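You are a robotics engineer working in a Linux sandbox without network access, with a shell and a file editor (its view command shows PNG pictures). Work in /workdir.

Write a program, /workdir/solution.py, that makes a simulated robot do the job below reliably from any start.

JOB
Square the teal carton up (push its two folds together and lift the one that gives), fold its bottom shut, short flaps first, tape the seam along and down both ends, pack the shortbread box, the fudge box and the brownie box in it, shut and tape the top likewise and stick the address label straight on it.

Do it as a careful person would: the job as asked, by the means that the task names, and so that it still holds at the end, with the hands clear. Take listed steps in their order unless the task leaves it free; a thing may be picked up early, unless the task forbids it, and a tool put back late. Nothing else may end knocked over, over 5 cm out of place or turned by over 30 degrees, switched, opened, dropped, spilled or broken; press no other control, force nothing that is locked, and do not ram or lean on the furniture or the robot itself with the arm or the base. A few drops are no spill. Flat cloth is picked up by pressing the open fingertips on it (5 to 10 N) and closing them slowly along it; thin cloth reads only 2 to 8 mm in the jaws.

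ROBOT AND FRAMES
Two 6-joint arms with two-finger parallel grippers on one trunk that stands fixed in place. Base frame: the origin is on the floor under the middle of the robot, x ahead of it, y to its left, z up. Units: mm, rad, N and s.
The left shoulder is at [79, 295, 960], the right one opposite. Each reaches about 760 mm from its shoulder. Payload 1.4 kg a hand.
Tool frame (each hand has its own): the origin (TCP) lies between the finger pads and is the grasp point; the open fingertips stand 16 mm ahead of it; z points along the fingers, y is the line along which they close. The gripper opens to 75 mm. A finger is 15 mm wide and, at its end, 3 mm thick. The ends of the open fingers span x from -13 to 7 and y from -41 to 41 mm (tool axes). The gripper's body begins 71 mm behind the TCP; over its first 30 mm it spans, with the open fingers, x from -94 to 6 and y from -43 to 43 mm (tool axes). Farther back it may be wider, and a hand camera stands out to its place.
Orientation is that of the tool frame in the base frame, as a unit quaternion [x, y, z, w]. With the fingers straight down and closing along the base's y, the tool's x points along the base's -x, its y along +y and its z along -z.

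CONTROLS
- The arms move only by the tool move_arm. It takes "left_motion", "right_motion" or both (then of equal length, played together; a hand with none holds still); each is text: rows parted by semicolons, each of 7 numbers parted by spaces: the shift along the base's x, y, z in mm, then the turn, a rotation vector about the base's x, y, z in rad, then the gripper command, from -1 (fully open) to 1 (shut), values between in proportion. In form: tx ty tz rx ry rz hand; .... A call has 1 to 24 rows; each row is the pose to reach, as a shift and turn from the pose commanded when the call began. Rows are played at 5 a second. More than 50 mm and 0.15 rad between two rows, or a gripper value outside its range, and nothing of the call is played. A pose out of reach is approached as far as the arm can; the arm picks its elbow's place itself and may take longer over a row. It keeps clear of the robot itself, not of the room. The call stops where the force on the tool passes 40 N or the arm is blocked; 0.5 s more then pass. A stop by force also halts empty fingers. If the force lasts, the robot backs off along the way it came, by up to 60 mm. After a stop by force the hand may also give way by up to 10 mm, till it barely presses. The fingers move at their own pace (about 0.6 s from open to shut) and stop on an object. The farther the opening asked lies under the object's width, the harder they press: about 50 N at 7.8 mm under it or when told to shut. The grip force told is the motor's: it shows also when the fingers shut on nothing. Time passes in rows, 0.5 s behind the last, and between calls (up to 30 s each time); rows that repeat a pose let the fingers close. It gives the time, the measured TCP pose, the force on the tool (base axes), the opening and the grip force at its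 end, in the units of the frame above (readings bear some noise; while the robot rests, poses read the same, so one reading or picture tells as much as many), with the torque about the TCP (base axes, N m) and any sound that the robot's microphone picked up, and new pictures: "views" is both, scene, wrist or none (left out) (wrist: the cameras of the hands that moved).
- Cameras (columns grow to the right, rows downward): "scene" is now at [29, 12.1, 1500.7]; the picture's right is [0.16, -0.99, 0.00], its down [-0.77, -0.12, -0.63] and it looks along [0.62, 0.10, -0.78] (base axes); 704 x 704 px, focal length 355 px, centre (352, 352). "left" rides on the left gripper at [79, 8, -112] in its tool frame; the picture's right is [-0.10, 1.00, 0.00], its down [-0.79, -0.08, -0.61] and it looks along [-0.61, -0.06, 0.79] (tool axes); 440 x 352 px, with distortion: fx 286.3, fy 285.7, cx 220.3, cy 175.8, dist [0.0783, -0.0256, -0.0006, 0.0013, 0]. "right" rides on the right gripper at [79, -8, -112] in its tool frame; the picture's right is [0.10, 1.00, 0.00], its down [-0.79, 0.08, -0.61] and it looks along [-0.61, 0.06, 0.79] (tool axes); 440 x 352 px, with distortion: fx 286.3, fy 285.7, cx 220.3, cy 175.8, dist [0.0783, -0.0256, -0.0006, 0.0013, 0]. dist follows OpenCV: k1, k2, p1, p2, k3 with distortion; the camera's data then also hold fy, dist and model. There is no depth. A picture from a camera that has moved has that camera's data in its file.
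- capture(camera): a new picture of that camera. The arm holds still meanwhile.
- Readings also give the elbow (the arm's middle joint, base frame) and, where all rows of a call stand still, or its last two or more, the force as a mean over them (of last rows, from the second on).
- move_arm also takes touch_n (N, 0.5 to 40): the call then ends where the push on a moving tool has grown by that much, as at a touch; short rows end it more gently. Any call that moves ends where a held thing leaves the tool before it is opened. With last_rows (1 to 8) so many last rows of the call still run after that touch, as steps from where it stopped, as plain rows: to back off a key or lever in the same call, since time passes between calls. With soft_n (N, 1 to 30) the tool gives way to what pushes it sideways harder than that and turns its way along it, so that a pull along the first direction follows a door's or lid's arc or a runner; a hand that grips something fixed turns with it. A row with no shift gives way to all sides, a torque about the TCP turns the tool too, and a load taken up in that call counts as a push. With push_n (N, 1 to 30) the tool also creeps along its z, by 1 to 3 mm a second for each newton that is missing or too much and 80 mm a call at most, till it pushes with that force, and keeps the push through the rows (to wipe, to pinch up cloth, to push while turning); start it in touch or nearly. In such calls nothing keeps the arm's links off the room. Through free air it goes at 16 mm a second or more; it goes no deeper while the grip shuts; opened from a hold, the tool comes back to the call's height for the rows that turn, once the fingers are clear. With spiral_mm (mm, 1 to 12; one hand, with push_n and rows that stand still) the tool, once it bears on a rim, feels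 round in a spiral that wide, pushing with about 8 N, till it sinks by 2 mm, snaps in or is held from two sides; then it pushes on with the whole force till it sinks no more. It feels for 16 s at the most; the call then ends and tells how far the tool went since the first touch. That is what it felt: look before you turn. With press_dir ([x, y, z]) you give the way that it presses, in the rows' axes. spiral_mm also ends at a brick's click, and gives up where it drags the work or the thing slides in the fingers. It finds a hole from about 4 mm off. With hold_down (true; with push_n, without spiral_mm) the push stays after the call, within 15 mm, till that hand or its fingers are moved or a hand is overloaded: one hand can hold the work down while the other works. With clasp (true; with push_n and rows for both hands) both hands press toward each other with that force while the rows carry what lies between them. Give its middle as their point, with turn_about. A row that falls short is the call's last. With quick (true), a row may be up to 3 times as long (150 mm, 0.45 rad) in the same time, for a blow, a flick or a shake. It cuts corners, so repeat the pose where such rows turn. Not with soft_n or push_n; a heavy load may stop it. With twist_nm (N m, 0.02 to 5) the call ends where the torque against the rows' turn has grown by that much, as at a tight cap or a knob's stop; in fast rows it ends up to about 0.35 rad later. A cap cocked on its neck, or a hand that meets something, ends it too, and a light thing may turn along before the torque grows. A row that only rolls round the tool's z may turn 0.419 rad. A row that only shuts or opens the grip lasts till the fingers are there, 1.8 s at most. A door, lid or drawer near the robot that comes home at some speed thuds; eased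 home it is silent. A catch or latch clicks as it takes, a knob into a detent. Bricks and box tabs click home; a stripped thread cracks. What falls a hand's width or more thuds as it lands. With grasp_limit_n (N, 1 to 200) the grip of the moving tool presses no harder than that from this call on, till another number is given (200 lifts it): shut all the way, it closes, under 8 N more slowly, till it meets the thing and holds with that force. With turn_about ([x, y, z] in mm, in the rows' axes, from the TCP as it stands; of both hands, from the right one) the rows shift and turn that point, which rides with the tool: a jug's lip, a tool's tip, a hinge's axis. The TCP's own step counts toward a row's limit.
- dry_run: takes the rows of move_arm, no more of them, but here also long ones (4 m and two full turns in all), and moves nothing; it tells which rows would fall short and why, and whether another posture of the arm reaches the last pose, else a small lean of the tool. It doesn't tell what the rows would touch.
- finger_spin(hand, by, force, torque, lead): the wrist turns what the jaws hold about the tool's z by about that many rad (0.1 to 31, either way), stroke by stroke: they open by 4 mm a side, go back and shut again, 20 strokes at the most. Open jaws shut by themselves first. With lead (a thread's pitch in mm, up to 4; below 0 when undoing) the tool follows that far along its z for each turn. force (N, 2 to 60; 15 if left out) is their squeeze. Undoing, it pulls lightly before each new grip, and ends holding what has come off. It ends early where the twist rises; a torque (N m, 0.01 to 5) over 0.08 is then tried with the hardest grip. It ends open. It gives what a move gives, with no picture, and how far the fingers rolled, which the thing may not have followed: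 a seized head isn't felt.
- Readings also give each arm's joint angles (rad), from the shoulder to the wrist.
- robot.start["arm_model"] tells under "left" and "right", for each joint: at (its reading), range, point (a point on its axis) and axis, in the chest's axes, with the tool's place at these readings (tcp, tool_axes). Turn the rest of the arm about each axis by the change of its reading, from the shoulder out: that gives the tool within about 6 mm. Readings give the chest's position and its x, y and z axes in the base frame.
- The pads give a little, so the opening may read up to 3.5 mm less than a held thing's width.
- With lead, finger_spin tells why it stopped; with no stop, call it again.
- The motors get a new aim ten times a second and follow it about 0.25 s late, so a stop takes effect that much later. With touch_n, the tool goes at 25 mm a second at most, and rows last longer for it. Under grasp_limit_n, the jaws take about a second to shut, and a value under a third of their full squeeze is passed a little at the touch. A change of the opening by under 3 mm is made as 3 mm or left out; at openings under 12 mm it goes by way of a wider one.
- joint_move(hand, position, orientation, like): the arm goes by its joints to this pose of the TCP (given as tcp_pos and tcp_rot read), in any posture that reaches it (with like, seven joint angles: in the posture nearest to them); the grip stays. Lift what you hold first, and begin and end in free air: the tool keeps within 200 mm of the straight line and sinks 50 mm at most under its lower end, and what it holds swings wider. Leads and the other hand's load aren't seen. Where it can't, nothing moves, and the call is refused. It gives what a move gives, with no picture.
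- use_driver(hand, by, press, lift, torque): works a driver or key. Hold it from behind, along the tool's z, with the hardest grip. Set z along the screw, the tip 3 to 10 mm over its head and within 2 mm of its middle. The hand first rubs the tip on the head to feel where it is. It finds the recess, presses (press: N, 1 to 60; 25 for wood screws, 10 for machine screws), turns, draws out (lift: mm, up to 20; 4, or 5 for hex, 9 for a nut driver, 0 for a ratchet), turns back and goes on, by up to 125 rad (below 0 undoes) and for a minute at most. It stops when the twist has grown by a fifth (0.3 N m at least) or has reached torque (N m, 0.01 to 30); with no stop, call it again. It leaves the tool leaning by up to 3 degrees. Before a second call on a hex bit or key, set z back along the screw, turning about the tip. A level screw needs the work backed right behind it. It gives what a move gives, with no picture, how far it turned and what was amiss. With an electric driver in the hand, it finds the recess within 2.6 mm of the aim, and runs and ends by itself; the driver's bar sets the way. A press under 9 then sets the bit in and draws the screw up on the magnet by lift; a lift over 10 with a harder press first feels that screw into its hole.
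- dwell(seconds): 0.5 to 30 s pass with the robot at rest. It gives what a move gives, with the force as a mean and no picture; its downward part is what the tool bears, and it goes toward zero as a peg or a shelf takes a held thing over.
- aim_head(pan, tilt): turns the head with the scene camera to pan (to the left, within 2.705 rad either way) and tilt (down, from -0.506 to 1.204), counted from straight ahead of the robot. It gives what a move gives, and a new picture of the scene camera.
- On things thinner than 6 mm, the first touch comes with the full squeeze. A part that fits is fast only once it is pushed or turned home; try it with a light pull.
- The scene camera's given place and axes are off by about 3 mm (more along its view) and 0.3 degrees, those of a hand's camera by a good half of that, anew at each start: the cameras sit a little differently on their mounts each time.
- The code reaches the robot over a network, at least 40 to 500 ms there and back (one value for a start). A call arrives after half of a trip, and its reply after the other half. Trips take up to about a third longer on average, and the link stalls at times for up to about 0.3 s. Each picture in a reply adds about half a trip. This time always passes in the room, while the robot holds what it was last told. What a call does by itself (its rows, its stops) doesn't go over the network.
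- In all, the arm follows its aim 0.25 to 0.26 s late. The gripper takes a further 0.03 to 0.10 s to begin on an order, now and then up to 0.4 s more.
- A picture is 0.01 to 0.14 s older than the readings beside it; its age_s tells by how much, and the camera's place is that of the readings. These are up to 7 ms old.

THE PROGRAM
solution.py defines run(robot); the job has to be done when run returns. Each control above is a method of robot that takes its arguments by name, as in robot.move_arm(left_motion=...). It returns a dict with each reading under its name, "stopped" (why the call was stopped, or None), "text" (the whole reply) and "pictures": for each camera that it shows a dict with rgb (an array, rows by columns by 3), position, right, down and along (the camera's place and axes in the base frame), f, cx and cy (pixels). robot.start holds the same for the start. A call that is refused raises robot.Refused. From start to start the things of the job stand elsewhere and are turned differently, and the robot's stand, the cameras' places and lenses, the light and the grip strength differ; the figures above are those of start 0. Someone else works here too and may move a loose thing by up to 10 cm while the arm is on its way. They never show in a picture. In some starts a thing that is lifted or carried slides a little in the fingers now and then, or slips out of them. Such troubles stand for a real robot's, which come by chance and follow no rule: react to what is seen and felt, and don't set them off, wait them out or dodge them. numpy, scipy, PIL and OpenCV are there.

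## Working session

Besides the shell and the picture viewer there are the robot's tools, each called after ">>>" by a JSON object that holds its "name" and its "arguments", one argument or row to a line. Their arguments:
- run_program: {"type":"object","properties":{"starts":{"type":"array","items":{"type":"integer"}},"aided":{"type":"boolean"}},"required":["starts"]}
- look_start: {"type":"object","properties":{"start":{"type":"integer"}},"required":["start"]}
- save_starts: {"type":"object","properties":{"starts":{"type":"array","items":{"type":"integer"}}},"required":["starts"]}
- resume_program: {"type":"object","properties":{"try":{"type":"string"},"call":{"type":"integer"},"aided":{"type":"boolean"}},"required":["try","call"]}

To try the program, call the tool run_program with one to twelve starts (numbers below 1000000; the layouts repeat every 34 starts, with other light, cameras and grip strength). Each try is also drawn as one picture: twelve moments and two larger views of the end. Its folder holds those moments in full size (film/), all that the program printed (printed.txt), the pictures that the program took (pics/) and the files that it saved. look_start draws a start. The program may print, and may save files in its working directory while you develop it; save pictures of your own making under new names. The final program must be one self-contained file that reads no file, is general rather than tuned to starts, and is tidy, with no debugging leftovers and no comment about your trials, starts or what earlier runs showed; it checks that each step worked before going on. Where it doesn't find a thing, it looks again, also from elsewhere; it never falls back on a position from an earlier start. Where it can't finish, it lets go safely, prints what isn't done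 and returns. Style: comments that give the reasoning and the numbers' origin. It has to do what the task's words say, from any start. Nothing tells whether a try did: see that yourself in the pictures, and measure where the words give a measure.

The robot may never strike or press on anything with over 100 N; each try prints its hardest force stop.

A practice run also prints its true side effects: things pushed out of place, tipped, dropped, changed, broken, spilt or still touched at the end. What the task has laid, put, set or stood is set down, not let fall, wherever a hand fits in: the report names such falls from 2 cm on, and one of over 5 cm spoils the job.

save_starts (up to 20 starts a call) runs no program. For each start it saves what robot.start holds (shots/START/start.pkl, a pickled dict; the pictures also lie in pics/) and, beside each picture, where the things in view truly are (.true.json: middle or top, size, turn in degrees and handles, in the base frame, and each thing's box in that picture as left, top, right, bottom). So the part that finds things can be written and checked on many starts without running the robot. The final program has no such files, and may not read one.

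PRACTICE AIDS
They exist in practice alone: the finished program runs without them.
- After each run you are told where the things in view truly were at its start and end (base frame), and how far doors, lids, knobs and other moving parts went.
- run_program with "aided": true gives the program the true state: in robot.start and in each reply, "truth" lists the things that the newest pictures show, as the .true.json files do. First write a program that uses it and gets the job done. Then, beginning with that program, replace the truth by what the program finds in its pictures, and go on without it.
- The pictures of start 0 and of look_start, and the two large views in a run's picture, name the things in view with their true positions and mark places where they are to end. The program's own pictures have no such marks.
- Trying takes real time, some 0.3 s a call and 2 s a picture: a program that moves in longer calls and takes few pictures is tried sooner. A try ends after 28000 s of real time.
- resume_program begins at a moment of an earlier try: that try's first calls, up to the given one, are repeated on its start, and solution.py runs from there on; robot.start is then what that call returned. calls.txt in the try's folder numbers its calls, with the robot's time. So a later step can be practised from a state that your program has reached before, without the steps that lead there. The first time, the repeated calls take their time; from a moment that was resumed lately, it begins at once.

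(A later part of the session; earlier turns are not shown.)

```bash
cd /workdir; cat v2/a_geo.py v2/b_arms.py v2/c_things.py
```

```text
"""Make up, pack, tape and label the teal carton with two arms.

Units are mm, rad, N and s in the robot's base frame. A hand's pose is the
point midway between its fingertips together with its tool axes.
"""
import time

import cv2
import numpy as np
from scipy.optimize import least_squares
from scipy.spatial.distance import cdist
from scipy.spatial.transform import Rotation

X, Y, Z = np.eye(3)
ZERO = np.zeros(3)
rad = np.radians
HANDS = ('left', 'right')
SIDE = {'left': 1, 'right': -1}
TABLE = 740.0  # height of the table top


class Trouble(Exception):
    """A step did not come out as it should."""


# ---------------------------------------------------------------- geometry

def vec(*v):
    return np.array(v if len(v) > 1 else v[0], float)


def norm(v):
    return np.linalg.norm(v, axis=-1)


def unit(v):
    return np.asarray(v, float) / norm(v)[..., None]


def cross(u, v):
    return vec(u[1] * v[2] - u[2] * v[1], u[2] * v[0] - u[0] * v[2], u[0] * v[1] - u[1] * v[0])


def wrap(angle, period=2 * np.pi):
    return (angle + period / 2) % period - period / 2


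def spin(axis, angle):
    """Rotation matrices about the x (0), y (1) or z (2) axis; angle may be an array."""
    R = np.zeros(np.shape(angle) + (3, 3))
    i, j = (axis + 1) % 3, (axis + 2) % 3
    R[..., axis, axis] = 1
    R[..., i, i] = R[..., j, j] = np.cos(angle)
    R[..., j, i] = np.sin(angle)
    R[..., i, j] = -np.sin(angle)
    return R


def from_vector(v):
    return Rotation.from_rotvec(v).as_matrix()


def to_vector(R):
    return Rotation.from_matrix(R).as_rotvec()


def axes(z, x=None, y=None):
    """Axes with the given z, and x or y as near as may be to the given one."""
    z = unit(z)
    y = unit(cross(z, x) if y is None else y - (y @ z) * z)
    return np.column_stack([cross(y, z), y, z])


def heading(azimuth, dip=0.0):
    return vec(np.cos(azimuth) * np.cos(dip), np.sin(azimuth) * np.cos(dip), -np.sin(dip))


def azimuth(v):
    return np.arctan2(v[1], v[0])


class Block:
    """A box in space: middle, axes (columns) and full size."""

    def __init__(self, middle, R, size):
        self.middle, self.R, self.size = vec(middle), R, vec(size)

    def distance(self, points):
        d = abs((points - self.middle) @ self.R) - self.size / 2
        return norm(np.maximum(d, 0)) + np.minimum(d.max(-1), 0)

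    def at(self, *local):
        return self.middle + self.R @ vec(local)

    def corners(self):
        signs = vec([[i, j, k] for i in (-1, 1) for j in (-1, 1) for k in (-1, 1)])
        return self.middle + (signs * self.size / 2) @ self.R.T

    def placed(self, origin, R):
        return Block(origin + R @ self.middle, R @ self.R, self.size)


# -------------------------------------------------------------- kinematics
# Link lengths and ranges are those of robot.start["arm_model"]. The six angles
# used here are shoulder yaw, shoulder pitch, elbow, wrist pitch, wrist yaw, roll.

RANGE = vec([[-2.58, 3.01], [-1.535, 2.059], [0.035, 3.054], [-1.535, 1.535], [-1.535, 1.535], [-2.059, 2.059]])
UPPER, FORE = 264.0, np.hypot(245, 60)
TOOL = vec([[0, 0, 1], [0, 1, 0], [-1, 0, 0]])  # tool axes in the last link's
TIP = vec(44, 0, 182.3)  # fingertips from the wrist, in tool axes
AHEAD = 16.0  # fingertips ahead of the TCP


def shoulder(hand):
    return vec(60, 300 * SIDE[hand], 960)


def links(hand, q):
    """Origin and axes of the upper arm, forearm, pitch link and tool for joint angles q."""
    q = np.asarray(q)
    R = spin(2, q[..., 0])
    top = shoulder(hand) + 20 * R[..., 0]
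    R1 = R @ spin(1, q[..., 1])
    elbow = top + UPPER * R1[..., 2]
    R2 = R1 @ spin(1, q[..., 2] - np.pi / 2)
    pitch = elbow + R2 @ vec(245, 0, 60)
    R3 = R2 @ spin(1, q[..., 3])
    wrist = pitch + 74 * R3[..., 0]
    T = R3 @ spin(2, q[..., 4]) @ spin(0, q[..., 5]) @ TOOL
    return (top, R1), (elbow, R2), (pitch, R3), (wrist + T @ TIP, T)


def forward(hand, q):
    return links(hand, q)[3]


def inverse(hand, p, R):
    """Joint angles for poses, and how far (rad) each pose keeps from the nearest limit."""
    w = p - R @ TIP - shoulder(hand)
    yaw = np.arctan2(w[..., 1], w[..., 0])
    M = spin(2, -yaw) @ R
    wrist_yaw = np.arcsin(np.clip(M[..., 1, 2], -1, 1))
    pitch = np.arctan2(-M[..., 2, 2], M[..., 0, 2])
    out = np.hypot(w[..., 0], w[..., 1]) - 20 - 74 * np.cos(pitch)
    up = w[..., 2] + 74 * np.sin(pitch)
    d = np.maximum(np.hypot(out, up), 1)
    lift = np.arctan2(out, up) - np.arccos(np.clip((UPPER ** 2 + d * d - FORE ** 2) / (2 * UPPER * d), -1, 1))
    slope = np.arctan2(UPPER * np.cos(lift) - up, out - UPPER * np.sin(lift)) + np.arctan2(60, 245)
    M = spin(2, -wrist_yaw) @ spin(1, -pitch) @ M
    roll = np.arctan2(M[..., 2, 1], M[..., 1, 1])
    q = np.stack([yaw, lift, wrap(slope - lift) + np.pi / 2, wrap(pitch - slope), wrist_yaw, roll], -1)
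    room = np.minimum(q - RANGE[:, 0], RANGE[:, 1] - q).min(-1)
    return q, np.minimum(room, (UPPER + FORE - 2 - d) / 60)


def jacobian(hand, q):
    """Fingertip motion (m, rad) for each radian of each joint."""
    (top, R1), (elbow, _), (pitch, R3), (tip, T) = links(hand, q)
    wrist = tip - T @ TIP
    axis = np.stack([Z + 0 * tip] + [R1[..., 1]] * 3 + [R3[..., 2], T[..., 2]], -2)
    through = np.stack([shoulder(hand) + 0 * tip, top, elbow, pitch, wrist, wrist], -2)
    return np.concatenate([np.cross(axis, (tip[..., None, :] - through) / 1000), axis], -1)


def hand_shape():
    """Balls that cover the shut hand (tool axes, from the fingertips): x, y, z, radius, jaw."""
    balls = []
    # The finger is a wedge: upright on the camera's side, sloping on the other, thickening upward.
    for back, x0 in ((0, -8), (10, -15), (22, -25), (38, -40), (58, -62), (70, -92)):
        for x in np.linspace(x0, 6, 2 + int((6 - x0) / 25)):
            balls += [(x, s * (3 + back * 0.29), -back, 0, s) for s in (-1, 1)]
    balls += [(x, y, -86, 12, 0) for x in np.linspace(-87, -3, 6) for y in (-34, -12, 12, 34) if x in (-87, -3) or abs(y) > 30]
    balls += [(-44, 0, z, 32, 0) for z in (-120, -150, -182)]
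    balls += [(x, 0, -132, 8, 0) for x in (0, 20, 40, 60)] + [(85, y, -134, 17, 0) for y in (-8, 8)]  # camera
    return vec(balls)


HAND_BALLS = hand_shape()
FORE_BALLS = vec([[245, 0, 60, 50], [185, 0, 60, 42], [125, 0, 55, 42], [65, 0, 40, 48], [0, 0, 10, 58]])
PITCH_BALLS = vec([[81, 0, 72, 33], [51, 0, 70, 32], [74, 0, 45, 32], [66, 0, 2, 33], [24, 0, 30, 33]])
RADII = np.r_[HAND_BALLS[:, 3], FORE_BALLS[:, 3], PITCH_BALLS[:, 3]]
# How far each ball lies from the fingertips: the first centimetres are meant to touch the work.
BEHIND = np.r_[-HAND_BALLS[:, 2], np.full(10, 200.0)]


def arm_balls(hand, q, width):
    """Centres of the balls that cover hand, wrist and forearm, for rows of joint angles."""
    _, (elbow, R2), (pitch, R3), (tip, T) = links(hand, q)
    local = HAND_BALLS[:, :3] + np.multiply.outer(np.multiply.outer(width / 2, HAND_BALLS[:, 4]), Y)
    parts = (tip, T, local), (elbow, R2, FORE_BALLS[:, :3]), (pitch, R3, PITCH_BALLS[:, :3])
    return np.concatenate([p[:, None] + b @ R.transpose(0, 2, 1) for p, R, b in parts], 1)


def arm_gap(left, right):
    return min((cdist(a, b) - RADII - RADII[:, None]).min() for a, b in zip(left, right))


# ------------------------------------------------------------------ motion
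# The joints are springs with dry friction. Both were measured from the readings:
# a row is commanded beyond its aim by the friction's lag and by the deflection
# that makes the wanted force, so forces need no sensor.

STIFFNESS = vec(80, 80, 80, 10, 10, 10)  # N m / rad
LAG = vec(4.5, 13, 10, 11, 9, 8) / 1000  # rad


class Key:
    """A pose to pass, the jaws' opening there, and the force (N) and torque (N m) to exert.

    weight (N) is what the hand carries besides, at centre in the tool's axes.
    """

    weight, centre = 0.0, ZERO

    def __init__(self, p, R, width=0.0, force=ZERO, torque=ZERO, weight=0.0, centre=ZERO):
        self.p, self.R, self.width = vec(p), R, float(width)
        self.force, self.torque, self.weight, self.centre = vec(force), vec(torque), weight, centre

    def load(self):
        lift = self.weight * Z
        return np.concatenate([self.force + lift, self.torque + cross(self.R @ self.centre, lift) / 1000])

    def but(self, shift=ZERO, **changes):
        return Key(**{**vars(self), 'p': self.p + shift, **changes})

    def towards(self, other, part):
        mix = {k: v + (getattr(other, k) - v) * part for k, v in vars(self).items() if k != 'R'}
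        return Key(R=from_vector(to_vector(other.R @ self.R.T) * part) @ self.R, **mix)


def solve(hand, keys):
    """Joint angles at the keys, those to command for the keys' forces, and the room left to the limits."""
    q, room = inverse(hand, vec([k.p for k in keys]), vec([k.R for k in keys]))
    load = vec([k.load() for k in keys])
    if not load.any():
        return q, q, room
    aim = q + (jacobian(hand, q) @ load[..., None])[..., 0] / STIFFNESS
    # The elbow must not be commanded through the stretched posture, at 0.24 rad.
    limit = np.minimum(np.minimum(aim - RANGE[:, 0], RANGE[:, 1] - aim).min(-1), aim[:, 2] - 0.35)
    return q, aim, np.minimum(room, limit)


class Arms:
    """Both arms, moved in true poses: the readings are corrected by the joints' zero errors."""

    def __init__(self, robot):
        self.robot = robot
        self.reading = dict(robot.start)
        self.zero = {h: np.zeros(6) for h in HANDS}
        self.bias = {h: np.zeros(6) for h in HANDS}
        self.commanded, self.goal, self.drift = {}, {}, {}
        for hand in HANDS:
            self.restart(hand, self.opening(hand))

    def restart(self, hand, width):
        """Take the measured pose as the commanded one, as the robot does after a stop."""
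        R = Rotation.from_quat(self.reading[hand + '_tcp_rot']).as_matrix()
        self.commanded[hand] = vec(self.reading[hand + '_tcp_pos']), R
        self.goal[hand] = Key(*self.pose(hand), width)
        self.drift[hand] = np.zeros(6)

    def note(self, reply):
        self.reading.update(reply)
        return reply

    def read_joints(self, hand):
        j, s = self.reading[hand + '_joint angles'], SIDE[hand]
        return vec(-s * j[0], j[1], j[3], j[4], s * (j[5] - np.pi / 2), -s * j[6])

    def joints(self, hand):
        return self.read_joints(hand) + self.zero[hand]

    def pose(self, hand):
        return forward(hand, self.joints(hand))

    def opening(self, hand):
        return self.reading[hand + '_grip_width']

    def push(self, hand):
        """The force at the fingertips, from how far the joints are sprung; the wrist's tell it best."""
        q, aim, _ = solve(hand, [self.goal[hand]])
        torque = STIFFNESS * (aim[0] - self.joints(hand))
        doubt = STIFFNESS * LAG
        return np.linalg.lstsq(jacobian(hand, q[0])[:, :3] / doubt[:, None], torque / doubt, rcond=None)[0]

    def wait(self, seconds):
        self.note(self.robot.dwell(seconds=seconds))

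    def rows(self, hand, keys):
        """TCP poses to command for the keys, and which way each joint's friction then acts."""
        q, aim, room = solve(hand, [self.goal[hand]] + keys)
        if room[1:].min() < min(room[0], 0) - 0.02:
            raise Trouble('a pose is out of the %s arm\'s reach' % hand)
        drift = [self.drift[hand]]
        for change in np.diff(q, axis=0):
            drift.append(np.clip(drift[-1] + change / 0.003, -1, 1))
        aim = aim[1:] - self.zero[hand] + self.bias[hand] + vec(drift[1:]) * LAG
        p, R = forward(hand, np.clip(aim, RANGE[:, 0] + 0.01, RANGE[:, 1] - 0.01))
        return p - AHEAD * R[..., 2], R, drift[1:]

    def move(self, step=35.0, options=None, **paths):
        """Take one or both hands through their keys, in step with each other, at most step mm a row."""
        paths = {h: [p] if isinstance(p, Key) else list(p) for h, p in paths.items()}
        count = max(map(len, paths.values()))
        paths = {h: [self.goal[h]] + p + p[-1:] * (count - len(p)) for h, p in paths.items()}
        pieces = np.ones(count)
        for keys in paths.values():
            for i, (a, b) in enumerate(zip(keys, keys[1:])):
                pieces[i] = max(pieces[i], norm(b.p - a.p) / step, norm(to_vector(b.R @ a.R.T)) * 300 / step,
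                                norm(b.force - a.force) / 2.5, abs(b.width - a.width) / 20)
        paths = {h: [a.towards(b, (j + 1) / n) for a, b, n in zip(keys, keys[1:], np.ceil(pieces - 1e-6))
                     for j in range(int(n))] for h, keys in paths.items()}
        rows = {h: list(zip(*self.rows(h, keys), keys)) for h, keys in paths.items()}
        self.keep_within_limits(rows)
        for first in range(0, len(next(iter(rows.values()))), 24):
            self.play({h: r[first:first + 24] for h, r in rows.items()}, options or {})

    def keep_within_limits(self, rows):
        """Halve the rows that would pass move_arm's 50 mm or 0.15 rad."""
        i = 0
        while i < len(next(iter(rows.values()))):
            before = {h: r[i - 1][:2] if i else self.commanded[h] for h, r in rows.items()}
            steps = {h: (r[i][0] - before[h][0], to_vector(r[i][1] @ before[h][1].T)) for h, r in rows.items()}
            if all(norm(shift) < 49 and norm(turn) < 0.148 for shift, turn in steps.values()):
                i += 1
                continue
            for h, (shift, turn) in steps.items():
                rows[h].insert(i, (before[h][0] + shift / 2, from_vector(turn / 2) @ before[h][1]) + rows[h][i][2:])

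    def play(self, rows, options):
        motion = {}
        for hand, part in rows.items():
            p0, R0 = self.commanded[hand]
            lines = [(*(p - p0), *to_vector(R @ R0.T), np.clip(1 - k.width / 37.5, -1, 1)) for p, R, _, k in part]
            motion[hand + '_motion'] = ';'.join(' '.join('%.4f' % v for v in line) for line in lines)
        reply = self.note(self.robot.move_arm(**motion, **options))
        why = reply['stopped'] or ' '.join(line for line in reply['text'].splitlines() if 'out of reach' in line)
        for hand, part in rows.items():
            p, R, self.drift[hand], self.goal[hand] = part[-1]
            self.commanded[hand] = p, R
            if why:
                self.restart(hand, part[-1][3].width)
        if why:
            raise Trouble(why)

    def jaws(self, hand, width, **options):
        """Open or shut one hand where it is, and give the fingers time to arrive."""
        self.move(options=options, **{hand: [self.goal[hand].but(width=width)] * 3})

    def settle(self, *hands):
        """In free air, take out what the joints still miss of their goal."""
        for hand in hands:
            miss = solve(hand, [self.goal[hand]])[0][0] - self.joints(hand)
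            self.bias[hand] = np.clip(self.bias[hand] + 0.7 * miss, -0.03, 0.03)


# ---------------------------------------------------------------- planning

# The robot's column, plate and shoulders, as large as dry_run shows it to take them, less 8 mm.
BODY = [Block((0, 0, 1200), np.eye(3), (110, 110, 700)), Block((0, 0, 849), np.eye(3), (340, 960, 30))] + [
    Block(shoulder(hand), np.eye(3), (120, 110, 200)) for hand in HANDS]


def clearance(balls, blocks, spare=0.0):
    """Least gap between the arm and the blocks, sparing the first mm of the fingers."""
    keep = BEHIND >= spare
    return min([(b.distance(balls[..., keep, :]) - RADII[keep]).min() for b in blocks], default=99.0)


def rate(paths, blocks, work=None, spare=20.0, table=True):
    """Margins (mm) of hands' paths: to joint limits (100 mm a rad), things, the work and each other.

    work(i) gives the blocks that are being handled, as they stand at key i.
    """
    margins, aimed = [], []
    for hand, keys in paths.items():
        q, aim, room = solve(hand, keys)
        width = vec([k.width for k in keys])
        balls = arm_balls(hand, q, width)
        margins += [100 * room.min(), clearance(balls, blocks + BODY)]
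        if table:
            margins.append((balls[..., 2] - RADII - TABLE)[:, BEHIND >= spare].min() + 10)
        if work:
            margins.append(min(clearance(b, work(i), spare) for i, b in enumerate(balls)) + 10)
        # The robot keeps its arms apart by their commanded poses, not by the true ones.
        aimed.append((balls, balls if aim is q else arm_balls(hand, aim, width)))
        # It takes an arm for blocked that stays some 120 mm behind its command.
        margins.append(125 - norm(aimed[-1][1] - balls)[:, 0].max())
    if len(aimed) == 2:
        margins.append(min(arm_gap(a, b) for a, b in zip(*aimed)) - 15)
    return vec(margins)


def merit(margins):
    """A soft minimum, so that every narrow margin counts and none beyond some 40 mm does."""
    return -8 * np.logaddexp.reduce(-np.append(margins, 45) / 8)


def best(margins_of, first, low, high, rounds=250):
    """The numbers within bounds that give the widest margins, by a random climb from a first guess."""
    rng = np.random.default_rng(0)
    low, high = vec(low), vec(high)
    x = np.clip(vec(first), low, high)
    top = merit(margins_of(x))
    for i in range(rounds):
        if top > 33:
            break
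        width = (high - low) * 0.35 * 0.15 ** (i / rounds) * (rng.random(len(x)) < max(0.4, 1.5 / len(x)))
        trial = np.clip(x + width * rng.standard_normal(len(x)), low, high)
        value = merit(margins_of(trial)) if width.any() else top
        if value > top:
            x, top = trial, value
    return x, margins_of(x)


def best_of(margins_of, choices, rounds=80, tried=3):
    """The best of several ways, each given as (way, first guess, low, high); the most promising are refined."""
    choices = sorted(choices, key=lambda choice: -merit(margins_of(choice[0], vec(choice[1]))))
    found = []
    for way, *bounds in choices[:tried]:
        found.append((way, *best(lambda v: margins_of(way, v), *bounds, rounds)))
        if merit(found[-1][2]) > 25:
            break
    return max(found, key=lambda plan: merit(plan[2]))


def route(hand, start, goal, blocks, held=None, other=None):
    """Joint angles along a clear way from one key to another, or None.

    held are balls (tool axes: x, y, z, radius) of what the hand carries, other the balls of the other arm.
    """
    (q0, q1), _, _ = solve(hand, [start, goal])
    radii = RADII if held is None else np.r_[RADII, held[:, 3]]

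    def gaps(q):
        balls = arm_balls(hand, q, np.full(len(q), max(start.width, goal.width)))
        if held is not None:
            p, R = forward(hand, q)
            balls = np.concatenate([balls, p[:, None] + held[:, :3] @ R.transpose(0, 2, 1)], 1)
        d = [balls[..., 2] - TABLE] + [b.distance(balls) for b in blocks + BODY]
        if other is not None:
            d.append((cdist(balls.reshape(-1, 3), other) - RADII).min(1).reshape(len(q), -1) - 15)
        return (np.min(d, 0) - radii).min(1), balls

    def through(vias):
        stops = [q0] + vias + [q1]
        counts = [2 + int(abs((b - a) * (550, 550, 400, 300, 250, 200)).max() / 25) for a, b in zip(stops, stops[1:])]
        q = np.vstack([q0] + [np.linspace(a, b, n)[1:] for a, b, n in zip(stops, stops[1:], counts)])
        gap, balls = gaps(q)
        gone = np.r_[0, np.cumsum(norm(np.diff(balls, axis=0)).max(1))]
        # Near its two ends the way may be as narrow as they are.
        needed = np.minimum(30, np.minimum(gap[0] + 0.15 * gone, gap[-1] + 0.15 * (gone[-1] - gone)) - 3)
        return (gap - needed).min(), q, gone

    def near(key, shift):
        q, room = inverse(hand, key.p + shift, key.R)
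        return [q] if room > 0.03 else []

    rng = np.random.default_rng(1)
    tries = [[]] + [near(start, h * Z) + near(goal, h * Z) for h in (60, 130)]
    tries += [near(start, -h * start.R[:, 2]) + near(goal, -h * goal.R[:, 2]) for h in (50, 100)]
    found = None
    for i in range(160):
        if i < len(tries):
            vias = tries[i]
        else:
            ends = [near(k, rng.normal(0, 35, 3) + rng.uniform(0, 90) * Z - rng.uniform(0, 70) * k.R[:, 2]) for k in (start, goal)]
            middle = (q0 + q1) / 2 + rng.normal(0, 0.25, 6) - rng.uniform(0, 0.6) * vec(0, 1, 0, 0, 0, 0)
            middle = np.clip(middle, RANGE[:, 0] + 0.1, RANGE[:, 1] - 0.1)
            middle[2] = max(middle[2], 0.6)
            vias = ends[0] + [middle] * (rng.random() < 0.6) + ends[1]
        way = through(vias)
        if found is None or way[0] > found[0]:
            found = way
        if found[0] >= 0:
            break
    return found[1:] if found[0] > -12 else None


def travel(arms, blocks, held=None, step=42.0, **goals):
    """Take hands through free air to their goals: together where they keep apart, else one by one."""
    held = held or {}

    def balls(hand, key):
        return arm_balls(hand, solve(hand, [key])[0], vec([key.width]))[0]

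    def keys(hand, way, count=None):
        q, gone = way
        count = count or 1 + int(gone[-1] / step)
        parts = np.arange(1, count + 1) / count
        p, R = forward(hand, np.column_stack([np.interp(parts * gone[-1], gone, j) for j in q.T]))
        return [arms.goal[hand].towards(goals[hand], f).but(p=a, R=b) for f, a, b in zip(parts, p, R)]

    if len(goals) == 2:
        ways = {h: route(h, arms.goal[h], goals[h], blocks, held.get(h)) for h in HANDS}
        if all(ways.values()) and not held:
            count = 1 + int(max(w[1][-1] for w in ways.values()) / step)
            paths = {h: keys(h, ways[h], count) for h in HANDS}
            gap = [arm_gap(*([balls(h, paths[h][i])] for h in HANDS)) for i in range(count)]
            if min(gap) > min(40, gap[0] - 3, gap[-1] - 3):
                return arms.move(step=49, **paths)
    for order in (list(goals), list(goals)[::-1])[:len(goals)]:
        now, ways = dict(arms.goal), {}
        for hand in order:
            other = HANDS[hand == 'left']
            ways[hand] = route(hand, now[hand], goals[hand], blocks, held.get(hand), balls(other, now[other]))
            now[hand] = goals[hand]
        if all(ways.values()) and (len(goals) == 1 or arm_gap([balls(order[0], goals[order[0]])], [balls(order[1], arms.goal[order[1]])]) > 15):
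            for hand in order:
                arms.move(step=49, **{hand: keys(hand, ways[hand])})
            return None
    raise Trouble('no clear way for the arm')


# ------------------------------------------------------------------ things

LONG, SHORT, CARD, FLAP = 210.0, 150.0, 3.5, 75.0  # the carton's inside, its card and its flaps
RIM = {'long': 50.5, 'short': 47.0}  # the flaps' creases, from the middle of the walls
WALLS = ('front', 'left', 'back', 'right')
BOTTOM, TOP = -1, 1


class Carton:
    """The carton as twelve panels.

    Its own axes are x along the front wall, y toward its top and z toward the back wall; the origin
    is the middle of the front wall's inner face. shear is the angle between front and left wall (near
    zero when flat), flaps[end, wall] how far a flap is folded in. It rests on the table after so many
    quarter turns about x: lying, bottom up, lying on its back wall, upright.
    """

    def __init__(self, x, y, yaw, turns=0, shear=rad(2), flaps=None):
        self.x, self.y, self.yaw, self.turns, self.shear = x, y, yaw, turns, shear
        self.flaps = dict(flaps or {(end, wall): 0.0 for end in (BOTTOM, TOP) for wall in WALLS})

    def but(self, **changes):
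        return Carton(**{**vars(self), **changes})

    @property
    def R(self):
        return spin(2, self.yaw) @ spin(0, -self.turns * np.pi / 2)

    @property
    def origin(self):
        height = (CARD, RIM['long'] + FLAP, CARD + SHORT * np.sin(self.shear), RIM['long'] + CARD / 2)[self.turns]
        return vec(self.x, self.y, TABLE + height)

    @property
    def rise(self):
        """From the front wall to the back wall, in the carton's own axes."""
        return SHORT * vec(np.cos(self.shear), 0, np.sin(self.shear))

    @property
    def middle(self):
        return self.at(*self.rise / 2)

    def at(self, *local):
        return self.origin + self.R @ vec(local)

    def moved_to(self, middle):
        x, y = vec(self.x, self.y) + middle[:2] - self.middle[:2]
        return self.but(x=x, y=y)

    def own_panels(self):
        up = self.rise / SHORT
        side = cross(up, Y)
        walls = {'front': (ZERO, -Z), 'back': (self.rise, Z),
                 'left': (self.rise / 2 - LONG / 2 * X, side), 'right': (self.rise / 2 + LONG / 2 * X, -side)}
        panels = {}
        for wall, (inner, out) in walls.items():
            width, rim = (LONG, RIM['long']) if wall in ('front', 'back') else (SHORT, RIM['short'])
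            middle = inner + out * CARD / 2
            panels[wall] = Block(middle, axes(out, y=Y), (width, 2 * rim, CARD))
            for end in (BOTTOM, TOP):
                c, s = np.cos(self.flaps[end, wall]), np.sin(self.flaps[end, wall])
                along = end * c * Y - s * out
                R = axes(c * out + end * s * Y, y=along)
                panels[end, wall] = Block(middle + end * rim * Y + along * FLAP / 2, R, (width - 4, FLAP, CARD))
        return panels

    def panels(self):
        origin, R = self.origin, self.R
        return {name: b.placed(origin, R) for name, b in self.own_panels().items()}

    def blocks(self):
        return list(self.panels().values())
```

```bash
cd /workdir; cat v2/e_steps.py v2/f_tape.py
```

```text
# ------------------------------------------------------------ squaring up

def flap_hand(c, dip, skew, side):
    """The right hand pointing along the back wall's bottom flap when that is raised by dip.

    Its camera is on the right, unless the carton is turned so far left that the wrist can't roll there.
    """
    along = c.R @ vec(0, np.cos(dip), -np.sin(dip))
    return axes(along * np.cos(skew) - c.R[:, 0] * np.sin(skew), x=c.R[:, 0] * side)


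def lower_finger(p, R, width, force=ZERO):
    """The key that puts the tip of the lower finger at p."""
    return Key(p + R[:, 1] * np.sign(R[2, 1]) * width / 2, R, width, force)


PRY_X = -75.0  # along the back wall's flap, from its middle: here the front wall's flap lies flat beneath it, 5 mm lower
GRIP_X, GRIP_REACH = -10.0, 25.0


def crease(c, x=GRIP_X):
    return c.at(*(c.rise + (x, -RIM['long'], CARD / 2)))


def raised(c, dip):
    """Unit vectors out along the back wall's bottom flap, and off its outer face."""
    return c.R @ vec(0, -np.cos(dip), np.sin(dip)), c.R @ vec(0, np.sin(dip), np.cos(dip))


def flap_edge(c, angle, x=PRY_X):
    out, off = raised(c, angle)
    return crease(c, x) + FLAP * out - CARD / 2 * off


def flap_key(c, dip, skew, side, x=GRIP_X, reach=GRIP_REACH, width=0.0):
    return Key(crease(c, x) + reach * raised(c, dip)[0], flap_hand(c, dip, skew, side), width)


def pick_flap_keys(c, v, side):
    """The left hand holds the flat carton down; the right wedges the upper flap's edge up, bends it and takes it."""
    turn, dip, lift, skew, x, y = v
    z = heading(turn, dip)
    hold = Key(c.at(x, y, CARD), axes(z, y=cross(Z, z)), 75)
    R = flap_hand(c, lift, 0, side)
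    right = [lower_finger(flap_edge(c, 0) + 12 * c.R[:, 1] + 60 * Z, R, PRY_WIDTH)]
    for angle, over in ((0, 6), (rad(27), 20)):
        right.append(lower_finger(flap_edge(c, angle) + over * R[:, 2], R, PRY_WIDTH, 6 * raised(c, lift)[1]))
    right += [flap_key(c, angle, 0, side, PRY_X, 55).but(torque=-LONG_NM * c.R[:, 0]) for angle in (lift, rad(60))]
    right += [flap_key(c, lift, 0, side, PRY_X, 55, 40), flap_key(c, lift, skew, side, reach=50, width=40), flap_key(c, lift, skew, side, width=16)]
    return {'left': [hold.but(60 * Z)] + [hold.but(force=-HOLD_N * Z - 2 * c.R[:, 1])] * 7, 'right': right}


HOLD_N = 16.0
PRY_WIDTH = 36.0
LONG_NM = 0.4


def swing_stages(c, v):
    """The carton as the left fold is pushed toward the right one and that rises."""
    return [c.but(x=c.x + shift[0], y=c.y + shift[1], shear=shear) for shear in rad(np.arange(4, 105, 10))
            for shift in [c.R @ vec(v[5], v[6], 0) * np.clip(shear / rad(80) - 0.3, 0, 1)]]


def swing_keys(c, v, side):
    turn, dip0, dip1, lift, skew = v[:5]
    left, right = [], []
    for now in swing_stages(c, v):
        wall = c.R @ now.rise / SHORT
        push = (5 - 1.1 * now.shear) * cross(c.R[:, 1], wall)
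        z = heading(turn, dip0 + (dip1 - dip0) * min(1, now.shear / rad(80)))
        left.append(Key(now.at(-LONG / 2, -20, 0) + 28 * wall - 5 * unit(push), axes(z, x=cross(z, Z)), 0, push))
        key = flap_key(now, lift, skew, side)
        right.append(key.but(force=-push, torque=cross(left[-1].p - key.p, -push) / 1000))
    return {'left': left, 'right': right}


def overbend_stages(c):
    return [c.but(shear=s) for s in np.linspace(c.shear, rad(135), 4)]


def overbend_keys(c, lift, skew, side):
    keys = []
    for now in overbend_stages(c):
        key, force = flap_key(now, lift, skew, side), -5 * Z - c.R[:, 0] * (now.shear < rad(125))
        keys.append(key.but(force=force, torque=cross(now.at(-70, -RIM['long'], 0) - key.p, force) / 1000))
    return keys


def with_flap(c, dip):
    return c.but(flaps={**c.flaps, (BOTTOM, 'back'): -dip})


def plan_square(c, things):
    side = 1 if inverse('right', crease(c), flap_hand(c, rad(55), 0, 1))[1] > 0.15 else -1
    pick, m1 = best(lambda v: np.r_[rate(pick_flap_keys(c, v, side), things, table=False), 45 - v[5] / 3, 25 + v[4] / 4, 90 - 85 * v[2]],
                    [*rad([-65, 70, 45, 0]), 20, 10], [*rad([-110, 55, 35, -30]), -30, -20], [*rad([-20, 85, 55, 30]), 80, 45])

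    def margins(v):
        v[4] = pick[3]
        stages = swing_stages(c, v)
        keys = {h: k[::2] for h, k in swing_keys(c, v, side).items()}
        bent = overbend_stages(stages[-1])
        walls = np.vstack([s.panels()[name].corners() for s in bent[1::2] for name in ('left', (TOP, 'left'), (BOTTOM, 'left'))])
        return np.r_[rate(keys, things, lambda i: [stages[2 * i].panels()[n] for n in ('left', (BOTTOM, 'left'), (BOTTOM, 'front'))], 35),
                     rate({'right': overbend_keys(stages[-1], *v[3:5], side)[1::2]}, things),
                     min(b.distance(walls).min() for b in things), v[5] - 25, 50 - abs(v[6]) / 2]
    swing, m2 = best(margins, [*rad([-70, 70, 42, 35, 0]), 70, 0], [*rad([-100, 45, 30, 25, -35]), 0, 0], [*rad([-35, 85, 70, 50, 35]), 100, 40])
    return pick, swing, side, m1, m2


# ------------------------------------------------------------- standing up

def hanging(c, key):
    """Corners of a carton held by its flap, in the tool's axes."""
    return (np.vstack([b.corners() for b in c.blocks()]) - key.p) @ key.R


def stand_keys(c, key, to, dip, skew, side):
    """Half a turn of the wrist swings the carton from lying to hanging by its flap, with that end up."""
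    flap = with_flap(to, 0.7 * dip).panels()[BOTTOM, 'back']
    along = -flap.R[:, 1]
    R = axes(along * np.cos(skew) - to.R[:, 0] * np.sin(skew), x=to.R[:, 0] * side)
    end = Key(flap.at(0, GRIP_REACH - FLAP / 2, 0) + GRIP_X * to.R[:, 0], R)
    corners = np.vstack([hanging(with_flap(c, dip), key), hanging(with_flap(c, dip - rad(25)), key)])
    q0, q1 = solve('right', [key, end])[0]
    keys = [key.but(25 * Z)]
    for part in np.linspace(0, 1, 9):
        R = forward('right', q0 + (q1 - q0) * part)[1]
        p = key.p + (end.p - key.p) * part
        p[2] = TABLE + 20 - (corners @ R[2]).min()
        keys.append(Key(p, R, 0, Z))
    return keys + [end.but(force=-2 * Z)], corners


# ---------------------------------------------------------------- rolling

def roll_stages(c, to):
    """Middle and axes of the carton through a quarter turn, lifted just enough for its corners."""
    own = np.vstack([b.corners() for b in c.own_panels().values()]) - c.rise / 2
    stages = []
    for part, lift in zip((0, 0, 0.2, 0.4, 0.6, 0.8, 1, 1), (0, 15, 18, 18, 18, 18, 15, 0)):
        R = spin(2, c.yaw + (to.yaw - c.yaw) * part) @ spin(0, -(c.turns + part) * np.pi / 2)
        middle = c.middle + (to.middle - c.middle) * part
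        if lift:
            middle[2] = max(middle[2], TABLE - (own @ R[2]).min()) + lift
        stages.append((part, middle, R))
    return stages


CLASP = 6.0  # N; the carton weighs 1 N


def roll_keys(c, stages, v):
    """Each hand bears on a short wall with both fingertips, leaning the way its camera stands out."""
    paths = {}
    for hand, (start, lean0, lean1) in zip(HANDS, (v[:3], v[3:6])):
        tail = spin(0, c.turns * np.pi / 2) @ vec(0, -np.cos(start), np.sin(start))
        spot = spin(0, c.turns * np.pi / 2) @ vec(-SIDE[hand] * (LONG / 2 + CARD), v[6], v[7])
        keys = []
        for part, middle, R in stages:
            inward, lean = SIDE[hand] * R[:, 0], lean0 + (lean1 - lean0) * part
            T = axes(inward * np.cos(lean) - R @ tail * np.sin(lean), x=R @ tail)
            keys.append(Key(middle + R @ spot - 6 * T[:, 0], T, 48, CLASP * inward))
        ends = [[k.but(-gap * unit(k.force), force=ZERO) for gap in (22, 0)] for k in (keys[0], keys[-1])]
        paths[hand] = ends[0] + keys + ends[1][::-1]
    return paths


def plan_roll(c, to, things, rounds=250):
    stages = roll_stages(c, to)
    own = [b.placed(-c.rise / 2, np.eye(3)) for name, b in c.own_panels().items() if 'left' in name or 'right' in name]
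    some = [0, 2, 5, 7, 8, 11]
    work = [[b.placed(*stages[min(max(i - 2, 0), 7)][1:]) for b in own] for i in some]

    def margins(v):
        keys = {h: [k[i] for i in some] for h, k in roll_keys(c, stages, v).items()}
        return rate(keys, things, work.__getitem__, 30)
    reach = (15, 30) if c.turns != 1 else (30, 15)
    v, margin = best(margins, [*rad([10, 50, 45] * 2), 0, 10], [*rad([-25, 25, 25] * 2), -reach[0], -reach[1]],
                     [*rad([40, 60, 60] * 2), *reach], rounds)
    return roll_keys(c, stages, v), margin, v


# ---------------------------------------------------------------- folding

def upper_end(c):
    return BOTTOM if c.turns == 1 else TOP


def long_walls(c):
    """Of a standing carton, the wall toward the robot and the one away from it."""
    return ('front', 'back') if c.turns == 1 else ('back', 'front')


def folded(c, walls, angle):
    return c.but(flaps={**c.flaps, **{(upper_end(c), wall): angle for wall in walls}})


def on_flap(c, wall, angle, reach, aside):
    """A point on the outer face of an upper flap that is folded by angle, and the face's normal."""
    flap = folded(c, [wall], angle).panels()[upper_end(c), wall]
    across = c.R[:, 0] if wall in ('front', 'back') else cross(Z, c.R[:, 0])
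    return flap.at(0, reach - FLAP / 2, CARD / 2) + aside * across, flap.R[:, 2]




def grip_key(c, name, angle, reach, aside, skew, side):
    """The fingers on both faces of a flap that is folded by angle, pointing at its crease."""
    flap = c.but(flaps={**c.flaps, name: angle}).panels()[name]
    across, along = flap.R[:, 0], flap.R[:, 1]
    R = axes(across * np.sin(skew) - along * np.cos(skew), x=across * side)
    return Key(flap.at(aside, reach - FLAP / 2, 0), R)


def bend_keys(c, wall, v, side):
    """A flap is bent by turning the hand that grips it: that puts no sideways force on the light carton."""
    aside, skew, end = v
    name, short = (upper_end(c), wall), wall in HANDS
    keys = [grip_key(c, name, angle, 52, aside, skew, side) for angle in np.linspace(c.flaps[name], end, 6)]
    hinge = unit(cross(*[c.but(flaps={**c.flaps, name: a}).panels()[name].R[:, 1] for a in (0, 1)]))
    rest = grip_key(c, name, 0.58 * end, 52, aside, skew, side)
    # Enough weight is put on the wall below for the crease's torque not to tip the carton.
    down, wall_top = -(2.5 if short else 5) * Z, c.panels()[wall].middle
    torque = (SHORT_NM if short else LONG_NM) * hinge
    return ([keys[0].but(-55 * keys[0].R[:, 2], width=40), keys[0].but(width=40), keys[0]]
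            + [k.but(force=down, torque=torque + (not short) * cross(wall_top - k.p, down) / 1000) for k in keys[1:]]
            + [rest, rest.but(width=30), rest.but(-55 * rest.R[:, 2], width=30)])


def plan_bend(c, wall, things, rounds=80):
    others = [b for name, b in c.panels().items() if name != (upper_end(c), wall)]
    if wall in HANDS:
        ranges = [([-30 * skew, skew, rad(48)], [-30, -0.9, rad(42)], [30, 0.9, rad(60)]) for skew in (-0.6, 0, 0.6)]
    else:  # a long flap is taken by a corner, so that the hand stays beyond the carton's end
        ranges = [([81 * s, -skew * s, rad(76)], [81 * s, min(-0.7 * s, -1.6 * s), rad(73)], [81 * s, max(-0.7 * s, -1.6 * s), rad(77)])
                  for s in (1, -1) for skew in (0.9, 1.4)]

    def margins(way, v):
        keys = bend_keys(c, wall, v, way[1])
        return np.r_[rate({way[0]: [keys[i] for i in (0, 1, 5, 7)]}, things, lambda i: others, 30), (v[2] - rad(25)) * 80]
    (hand, side), v, margin = best_of(margins, [((h, s), *r) for h in HANDS for s in (1, -1) for r in ranges], rounds)
    return hand, bend_keys(c, wall, v, side), margin, v


SHORT_NM = 0.25
LEVER = 52.0
OVERBENT = rad(142)  # a flap springs back to 0.6 of the angle at which it was held


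def short_key(c, hand, angle, push, v):
    """A fingertip on the short flap on the hand's own side."""
    turn0, turn1, dip0, dip1, roll, aside = v[:6] if hand == 'left' else v[6:]
    inward, part = SIDE[hand] * c.R[:, 0], np.clip((angle - rad(30)) / (OVERBENT - rad(30)), 0, 1)
    p, normal = on_flap(c, hand, angle, LEVER, aside)
    z = heading(azimuth(inward) + SIDE[hand] * (turn0 + (turn1 - turn0) * part), dip0 + (dip1 - dip0) * part)
    R = axes(z, x=-inward) @ spin(2, SIDE[hand] * roll)
    return Key(p + R @ (np.clip(normal @ R * 3, -1, 1) * (7, 3, 0)), R, 0, -push * normal)


def short_angle(c, hand, tip):
    """How far a short flap is folded if this fingertip lies on it."""
    inward = SIDE[hand] * c.R[:, 0]
    offset = tip - c.middle + (LONG + CARD) / 2 * inward - RIM['short'] * Z
    return np.arctan2(offset @ inward, offset[2]) + 6 / LEVER


def plan_short(c, things, rounds=300):
    """Both short flaps are pushed in at once, so that the light carton stays where it is."""
    fixed = [b for name, b in c.panels().items() if name in HANDS or name in ((upper_end(c), 'front'), (upper_end(c), 'back'))]

    def margins(_, v):
        keys = {h: [short_key(c, h, a, SHORT_NM * 1000 / LEVER, v) for a in (rad(30), rad(70), rad(105), OVERBENT)] for h in HANDS}
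        return rate(keys, things, lambda i: fixed, 15)
    low, high = [-0.5, -0.5, rad(35), rad(62), -0.5, -48] * 2, [1.2, 1.5, rad(70), rad(88), 1.7, 10] * 2
    firsts = [[0.3, 0.3, rad(48), rad(68), roll, -25 * roll] * 2 for roll in (0, 0.7, 1.4)]
    return best_of(margins, [(None, first, low, high) for first in firsts], rounds)[1:]


def drag_keys(c, to, wall, v, side):
    """A standing carton is drawn to another place by one of its upper flaps."""
    name = upper_end(c), wall
    stages = [c.but(yaw=c.yaw + (to.yaw - c.yaw) * part).moved_to(c.middle + (to.middle - c.middle) * part) for part in np.linspace(0, 1, 5)]
    keys = [grip_key(now, name, c.flaps[name], 40, *v, side) for now in stages]
    first, last = keys[0].but(width=40), keys[-1].but(width=30)
    return [first.but(-65 * first.R[:, 2]), first, keys[0]] + [k.but(5 * Z) for k in keys] + [keys[-1], last, last.but(-65 * last.R[:, 2])], stages


def plan_drag(c, to, things, rounds=40):
    def margins(way, v):
        hand, wall, side = way
        keys, stages = drag_keys(c, to, wall, v, side)
        others = [[b for name, b in now.panels().items() if name != (upper_end(c), wall)] for now in stages[::4]]
        return rate({hand: [keys[i] for i in (0, 1, -2, -1)]}, things, lambda i: others[i // 2], 30)
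    ways = [(h, w, s) for h in HANDS for w in WALLS for s in (1, -1) if abs(c.flaps[upper_end(c), w]) < rad(50)]
    (hand, wall, side), v, margin = best_of(margins, [(way, [0, 0], [-25, -0.7], [25, 0.7]) for way in ways], rounds)
    return hand, drag_keys(c, to, wall, v, side)[0], margin, v


# ------------------------------------------------------------------ taping
# The gun's own axes: x from handle to nose, y toward the side with the roll, z off the table
# when it lies there; the origin is the middle of its roller.

ROLLER = 12.0
GUN_WEIGHT, GUN_CENTRE = 4.6, vec(-135, 45, 0)
GUN_BALLS = vec([[x, 29, 0, 19] for x in (-280, -250, -220, -190)] + [[0, 0, z, 13] for z in (-17, 17)] + [[-40, 22, 0, 30]]
                + [[-113 + 25 * np.cos(a), 58 + 25 * np.sin(a), 0, 38] for a in rad(np.arange(0, 360, 60))])


def gun_grip(lean, way, along):
    """Fingertips and tool axes, in the gun's axes, for a grip on its handle; way 1 has the camera toward the nose."""
    return vec(along - 235, 29, -17), axes(vec(np.sin(lean), 0, -np.cos(lean)), x=way * X)


WORK_GRIP = gun_grip(rad(10), 1, 52)


def gun_key(roller, G, force=ZERO, grip=None):
    grip = grip or WORK_GRIP
    p, R = roller + G @ grip[0], G @ grip[1]
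    return Key(p, R, 0, force, cross(roller - p, force) / 1000, GUN_WEIGHT, (GUN_CENTRE - grip[0]) @ grip[1])


def gun_held(grip=WORK_GRIP):
    return np.column_stack([(GUN_BALLS[:, :3] - grip[0]) @ grip[1], GUN_BALLS[:, 3]])


def gun_axes(ahead, pitch):
    """The gun standing on its roller; at a pitch over a right angle its handle leans ahead."""
    nose, side = ahead * np.cos(pitch) - Z * np.sin(pitch), cross(Z, ahead)
    return np.column_stack([nose, cross(side, nose), side])


def lid(c):
    """The middle of the seam on a standing carton whose upper flaps are shut."""
    return c.middle + (RIM['long'] + CARD / 2) * Z


def roller_at(c, gone):
    """The roller's middle, and the way it presses, so far along the tape from the middle of the seam."""
    ahead, half, bend = -c.R[:, 0], LONG / 2 + CARD, ROLLER * np.pi / 2
    over = max(abs(gone) - half, 0)
    turn = min(over, bend) / ROLLER
    out = Z * np.cos(turn) + np.sign(gone) * ahead * np.sin(turn)
    return lid(c) + ahead * np.clip(gone, -half, half) + ROLLER * out - max(over - bend, 0) * Z, -out


def tape_key(c, gone, pitch, press, off=0.0):
    roller, inward = roller_at(c, gone)
    return gun_key(roller - off * inward, gun_axes(-c.R[:, 0], pitch), press * inward)


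def seam_key(c, along, dip, turn=0.0, angle=np.pi / 2, press=14.0):
    """The left hand's fingertips, one on each long flap 60 mm from its crease, so far from the middle of the seam."""
    z = heading(c.yaw + turn, dip)
    p = lid(c) - along * c.R[:, 0] + (60 * np.cos(angle) + 7 * np.cos(dip)) * Z
    width = min(75, SHORT + CARD - 120 * np.sin(angle))
    return Key(p, axes(z, y=cross(Z, c.R[:, 0])), width, -press * np.sin(angle) * Z)


def steady_key(c, v):
    """The left hand presses on the far flap, clear of the gun."""
    along, aside, turn, dip, roll = v
    z = heading(c.yaw + turn, dip)
    R = axes(z, y=cross(Z, z)) @ spin(2, roll)
    return Key(lid(c) - along * c.R[:, 0] + aside * cross(Z, c.R[:, 0]) + R @ (np.clip(3 * R[2], -1, 1) * (7, 3, 0)), R, 0, -11 * Z)


def plan_steady(c, things, last=rad(130)):
    keys, gun = [tape_key(c, g, p, 4) for g, p in ((0, rad(100)), (108, last), (180, last))], gun_held()
    body = [Block(c.middle, c.R, (LONG + 2 * CARD, 2 * RIM['long'] + CARD, SHORT + 2 * CARD))]

    def margins(_, v):
        key = steady_key(c, v)
        hand = arm_balls('left', solve('left', [key])[0], np.zeros(1))[0]
        gap = min((cdist(k.p + gun[:, :3] @ k.R.T, hand) - RADII - gun[:, 3:]).min() for k in keys)
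        return np.r_[rate({'left': [key] * 3, 'right': keys}, things, lambda i: body, 25), gap]
    v, margin = best_of(margins, [(None, [70, 55, -0.55, 0.55, roll], [20, 40, -1.2, 0.45, -2], [80, 58, 0.3, 1.3, 2]) for roll in (-1.3, -0.5, 0.3)], 150)[1:]
    return steady_key(c, v), margin, v
```

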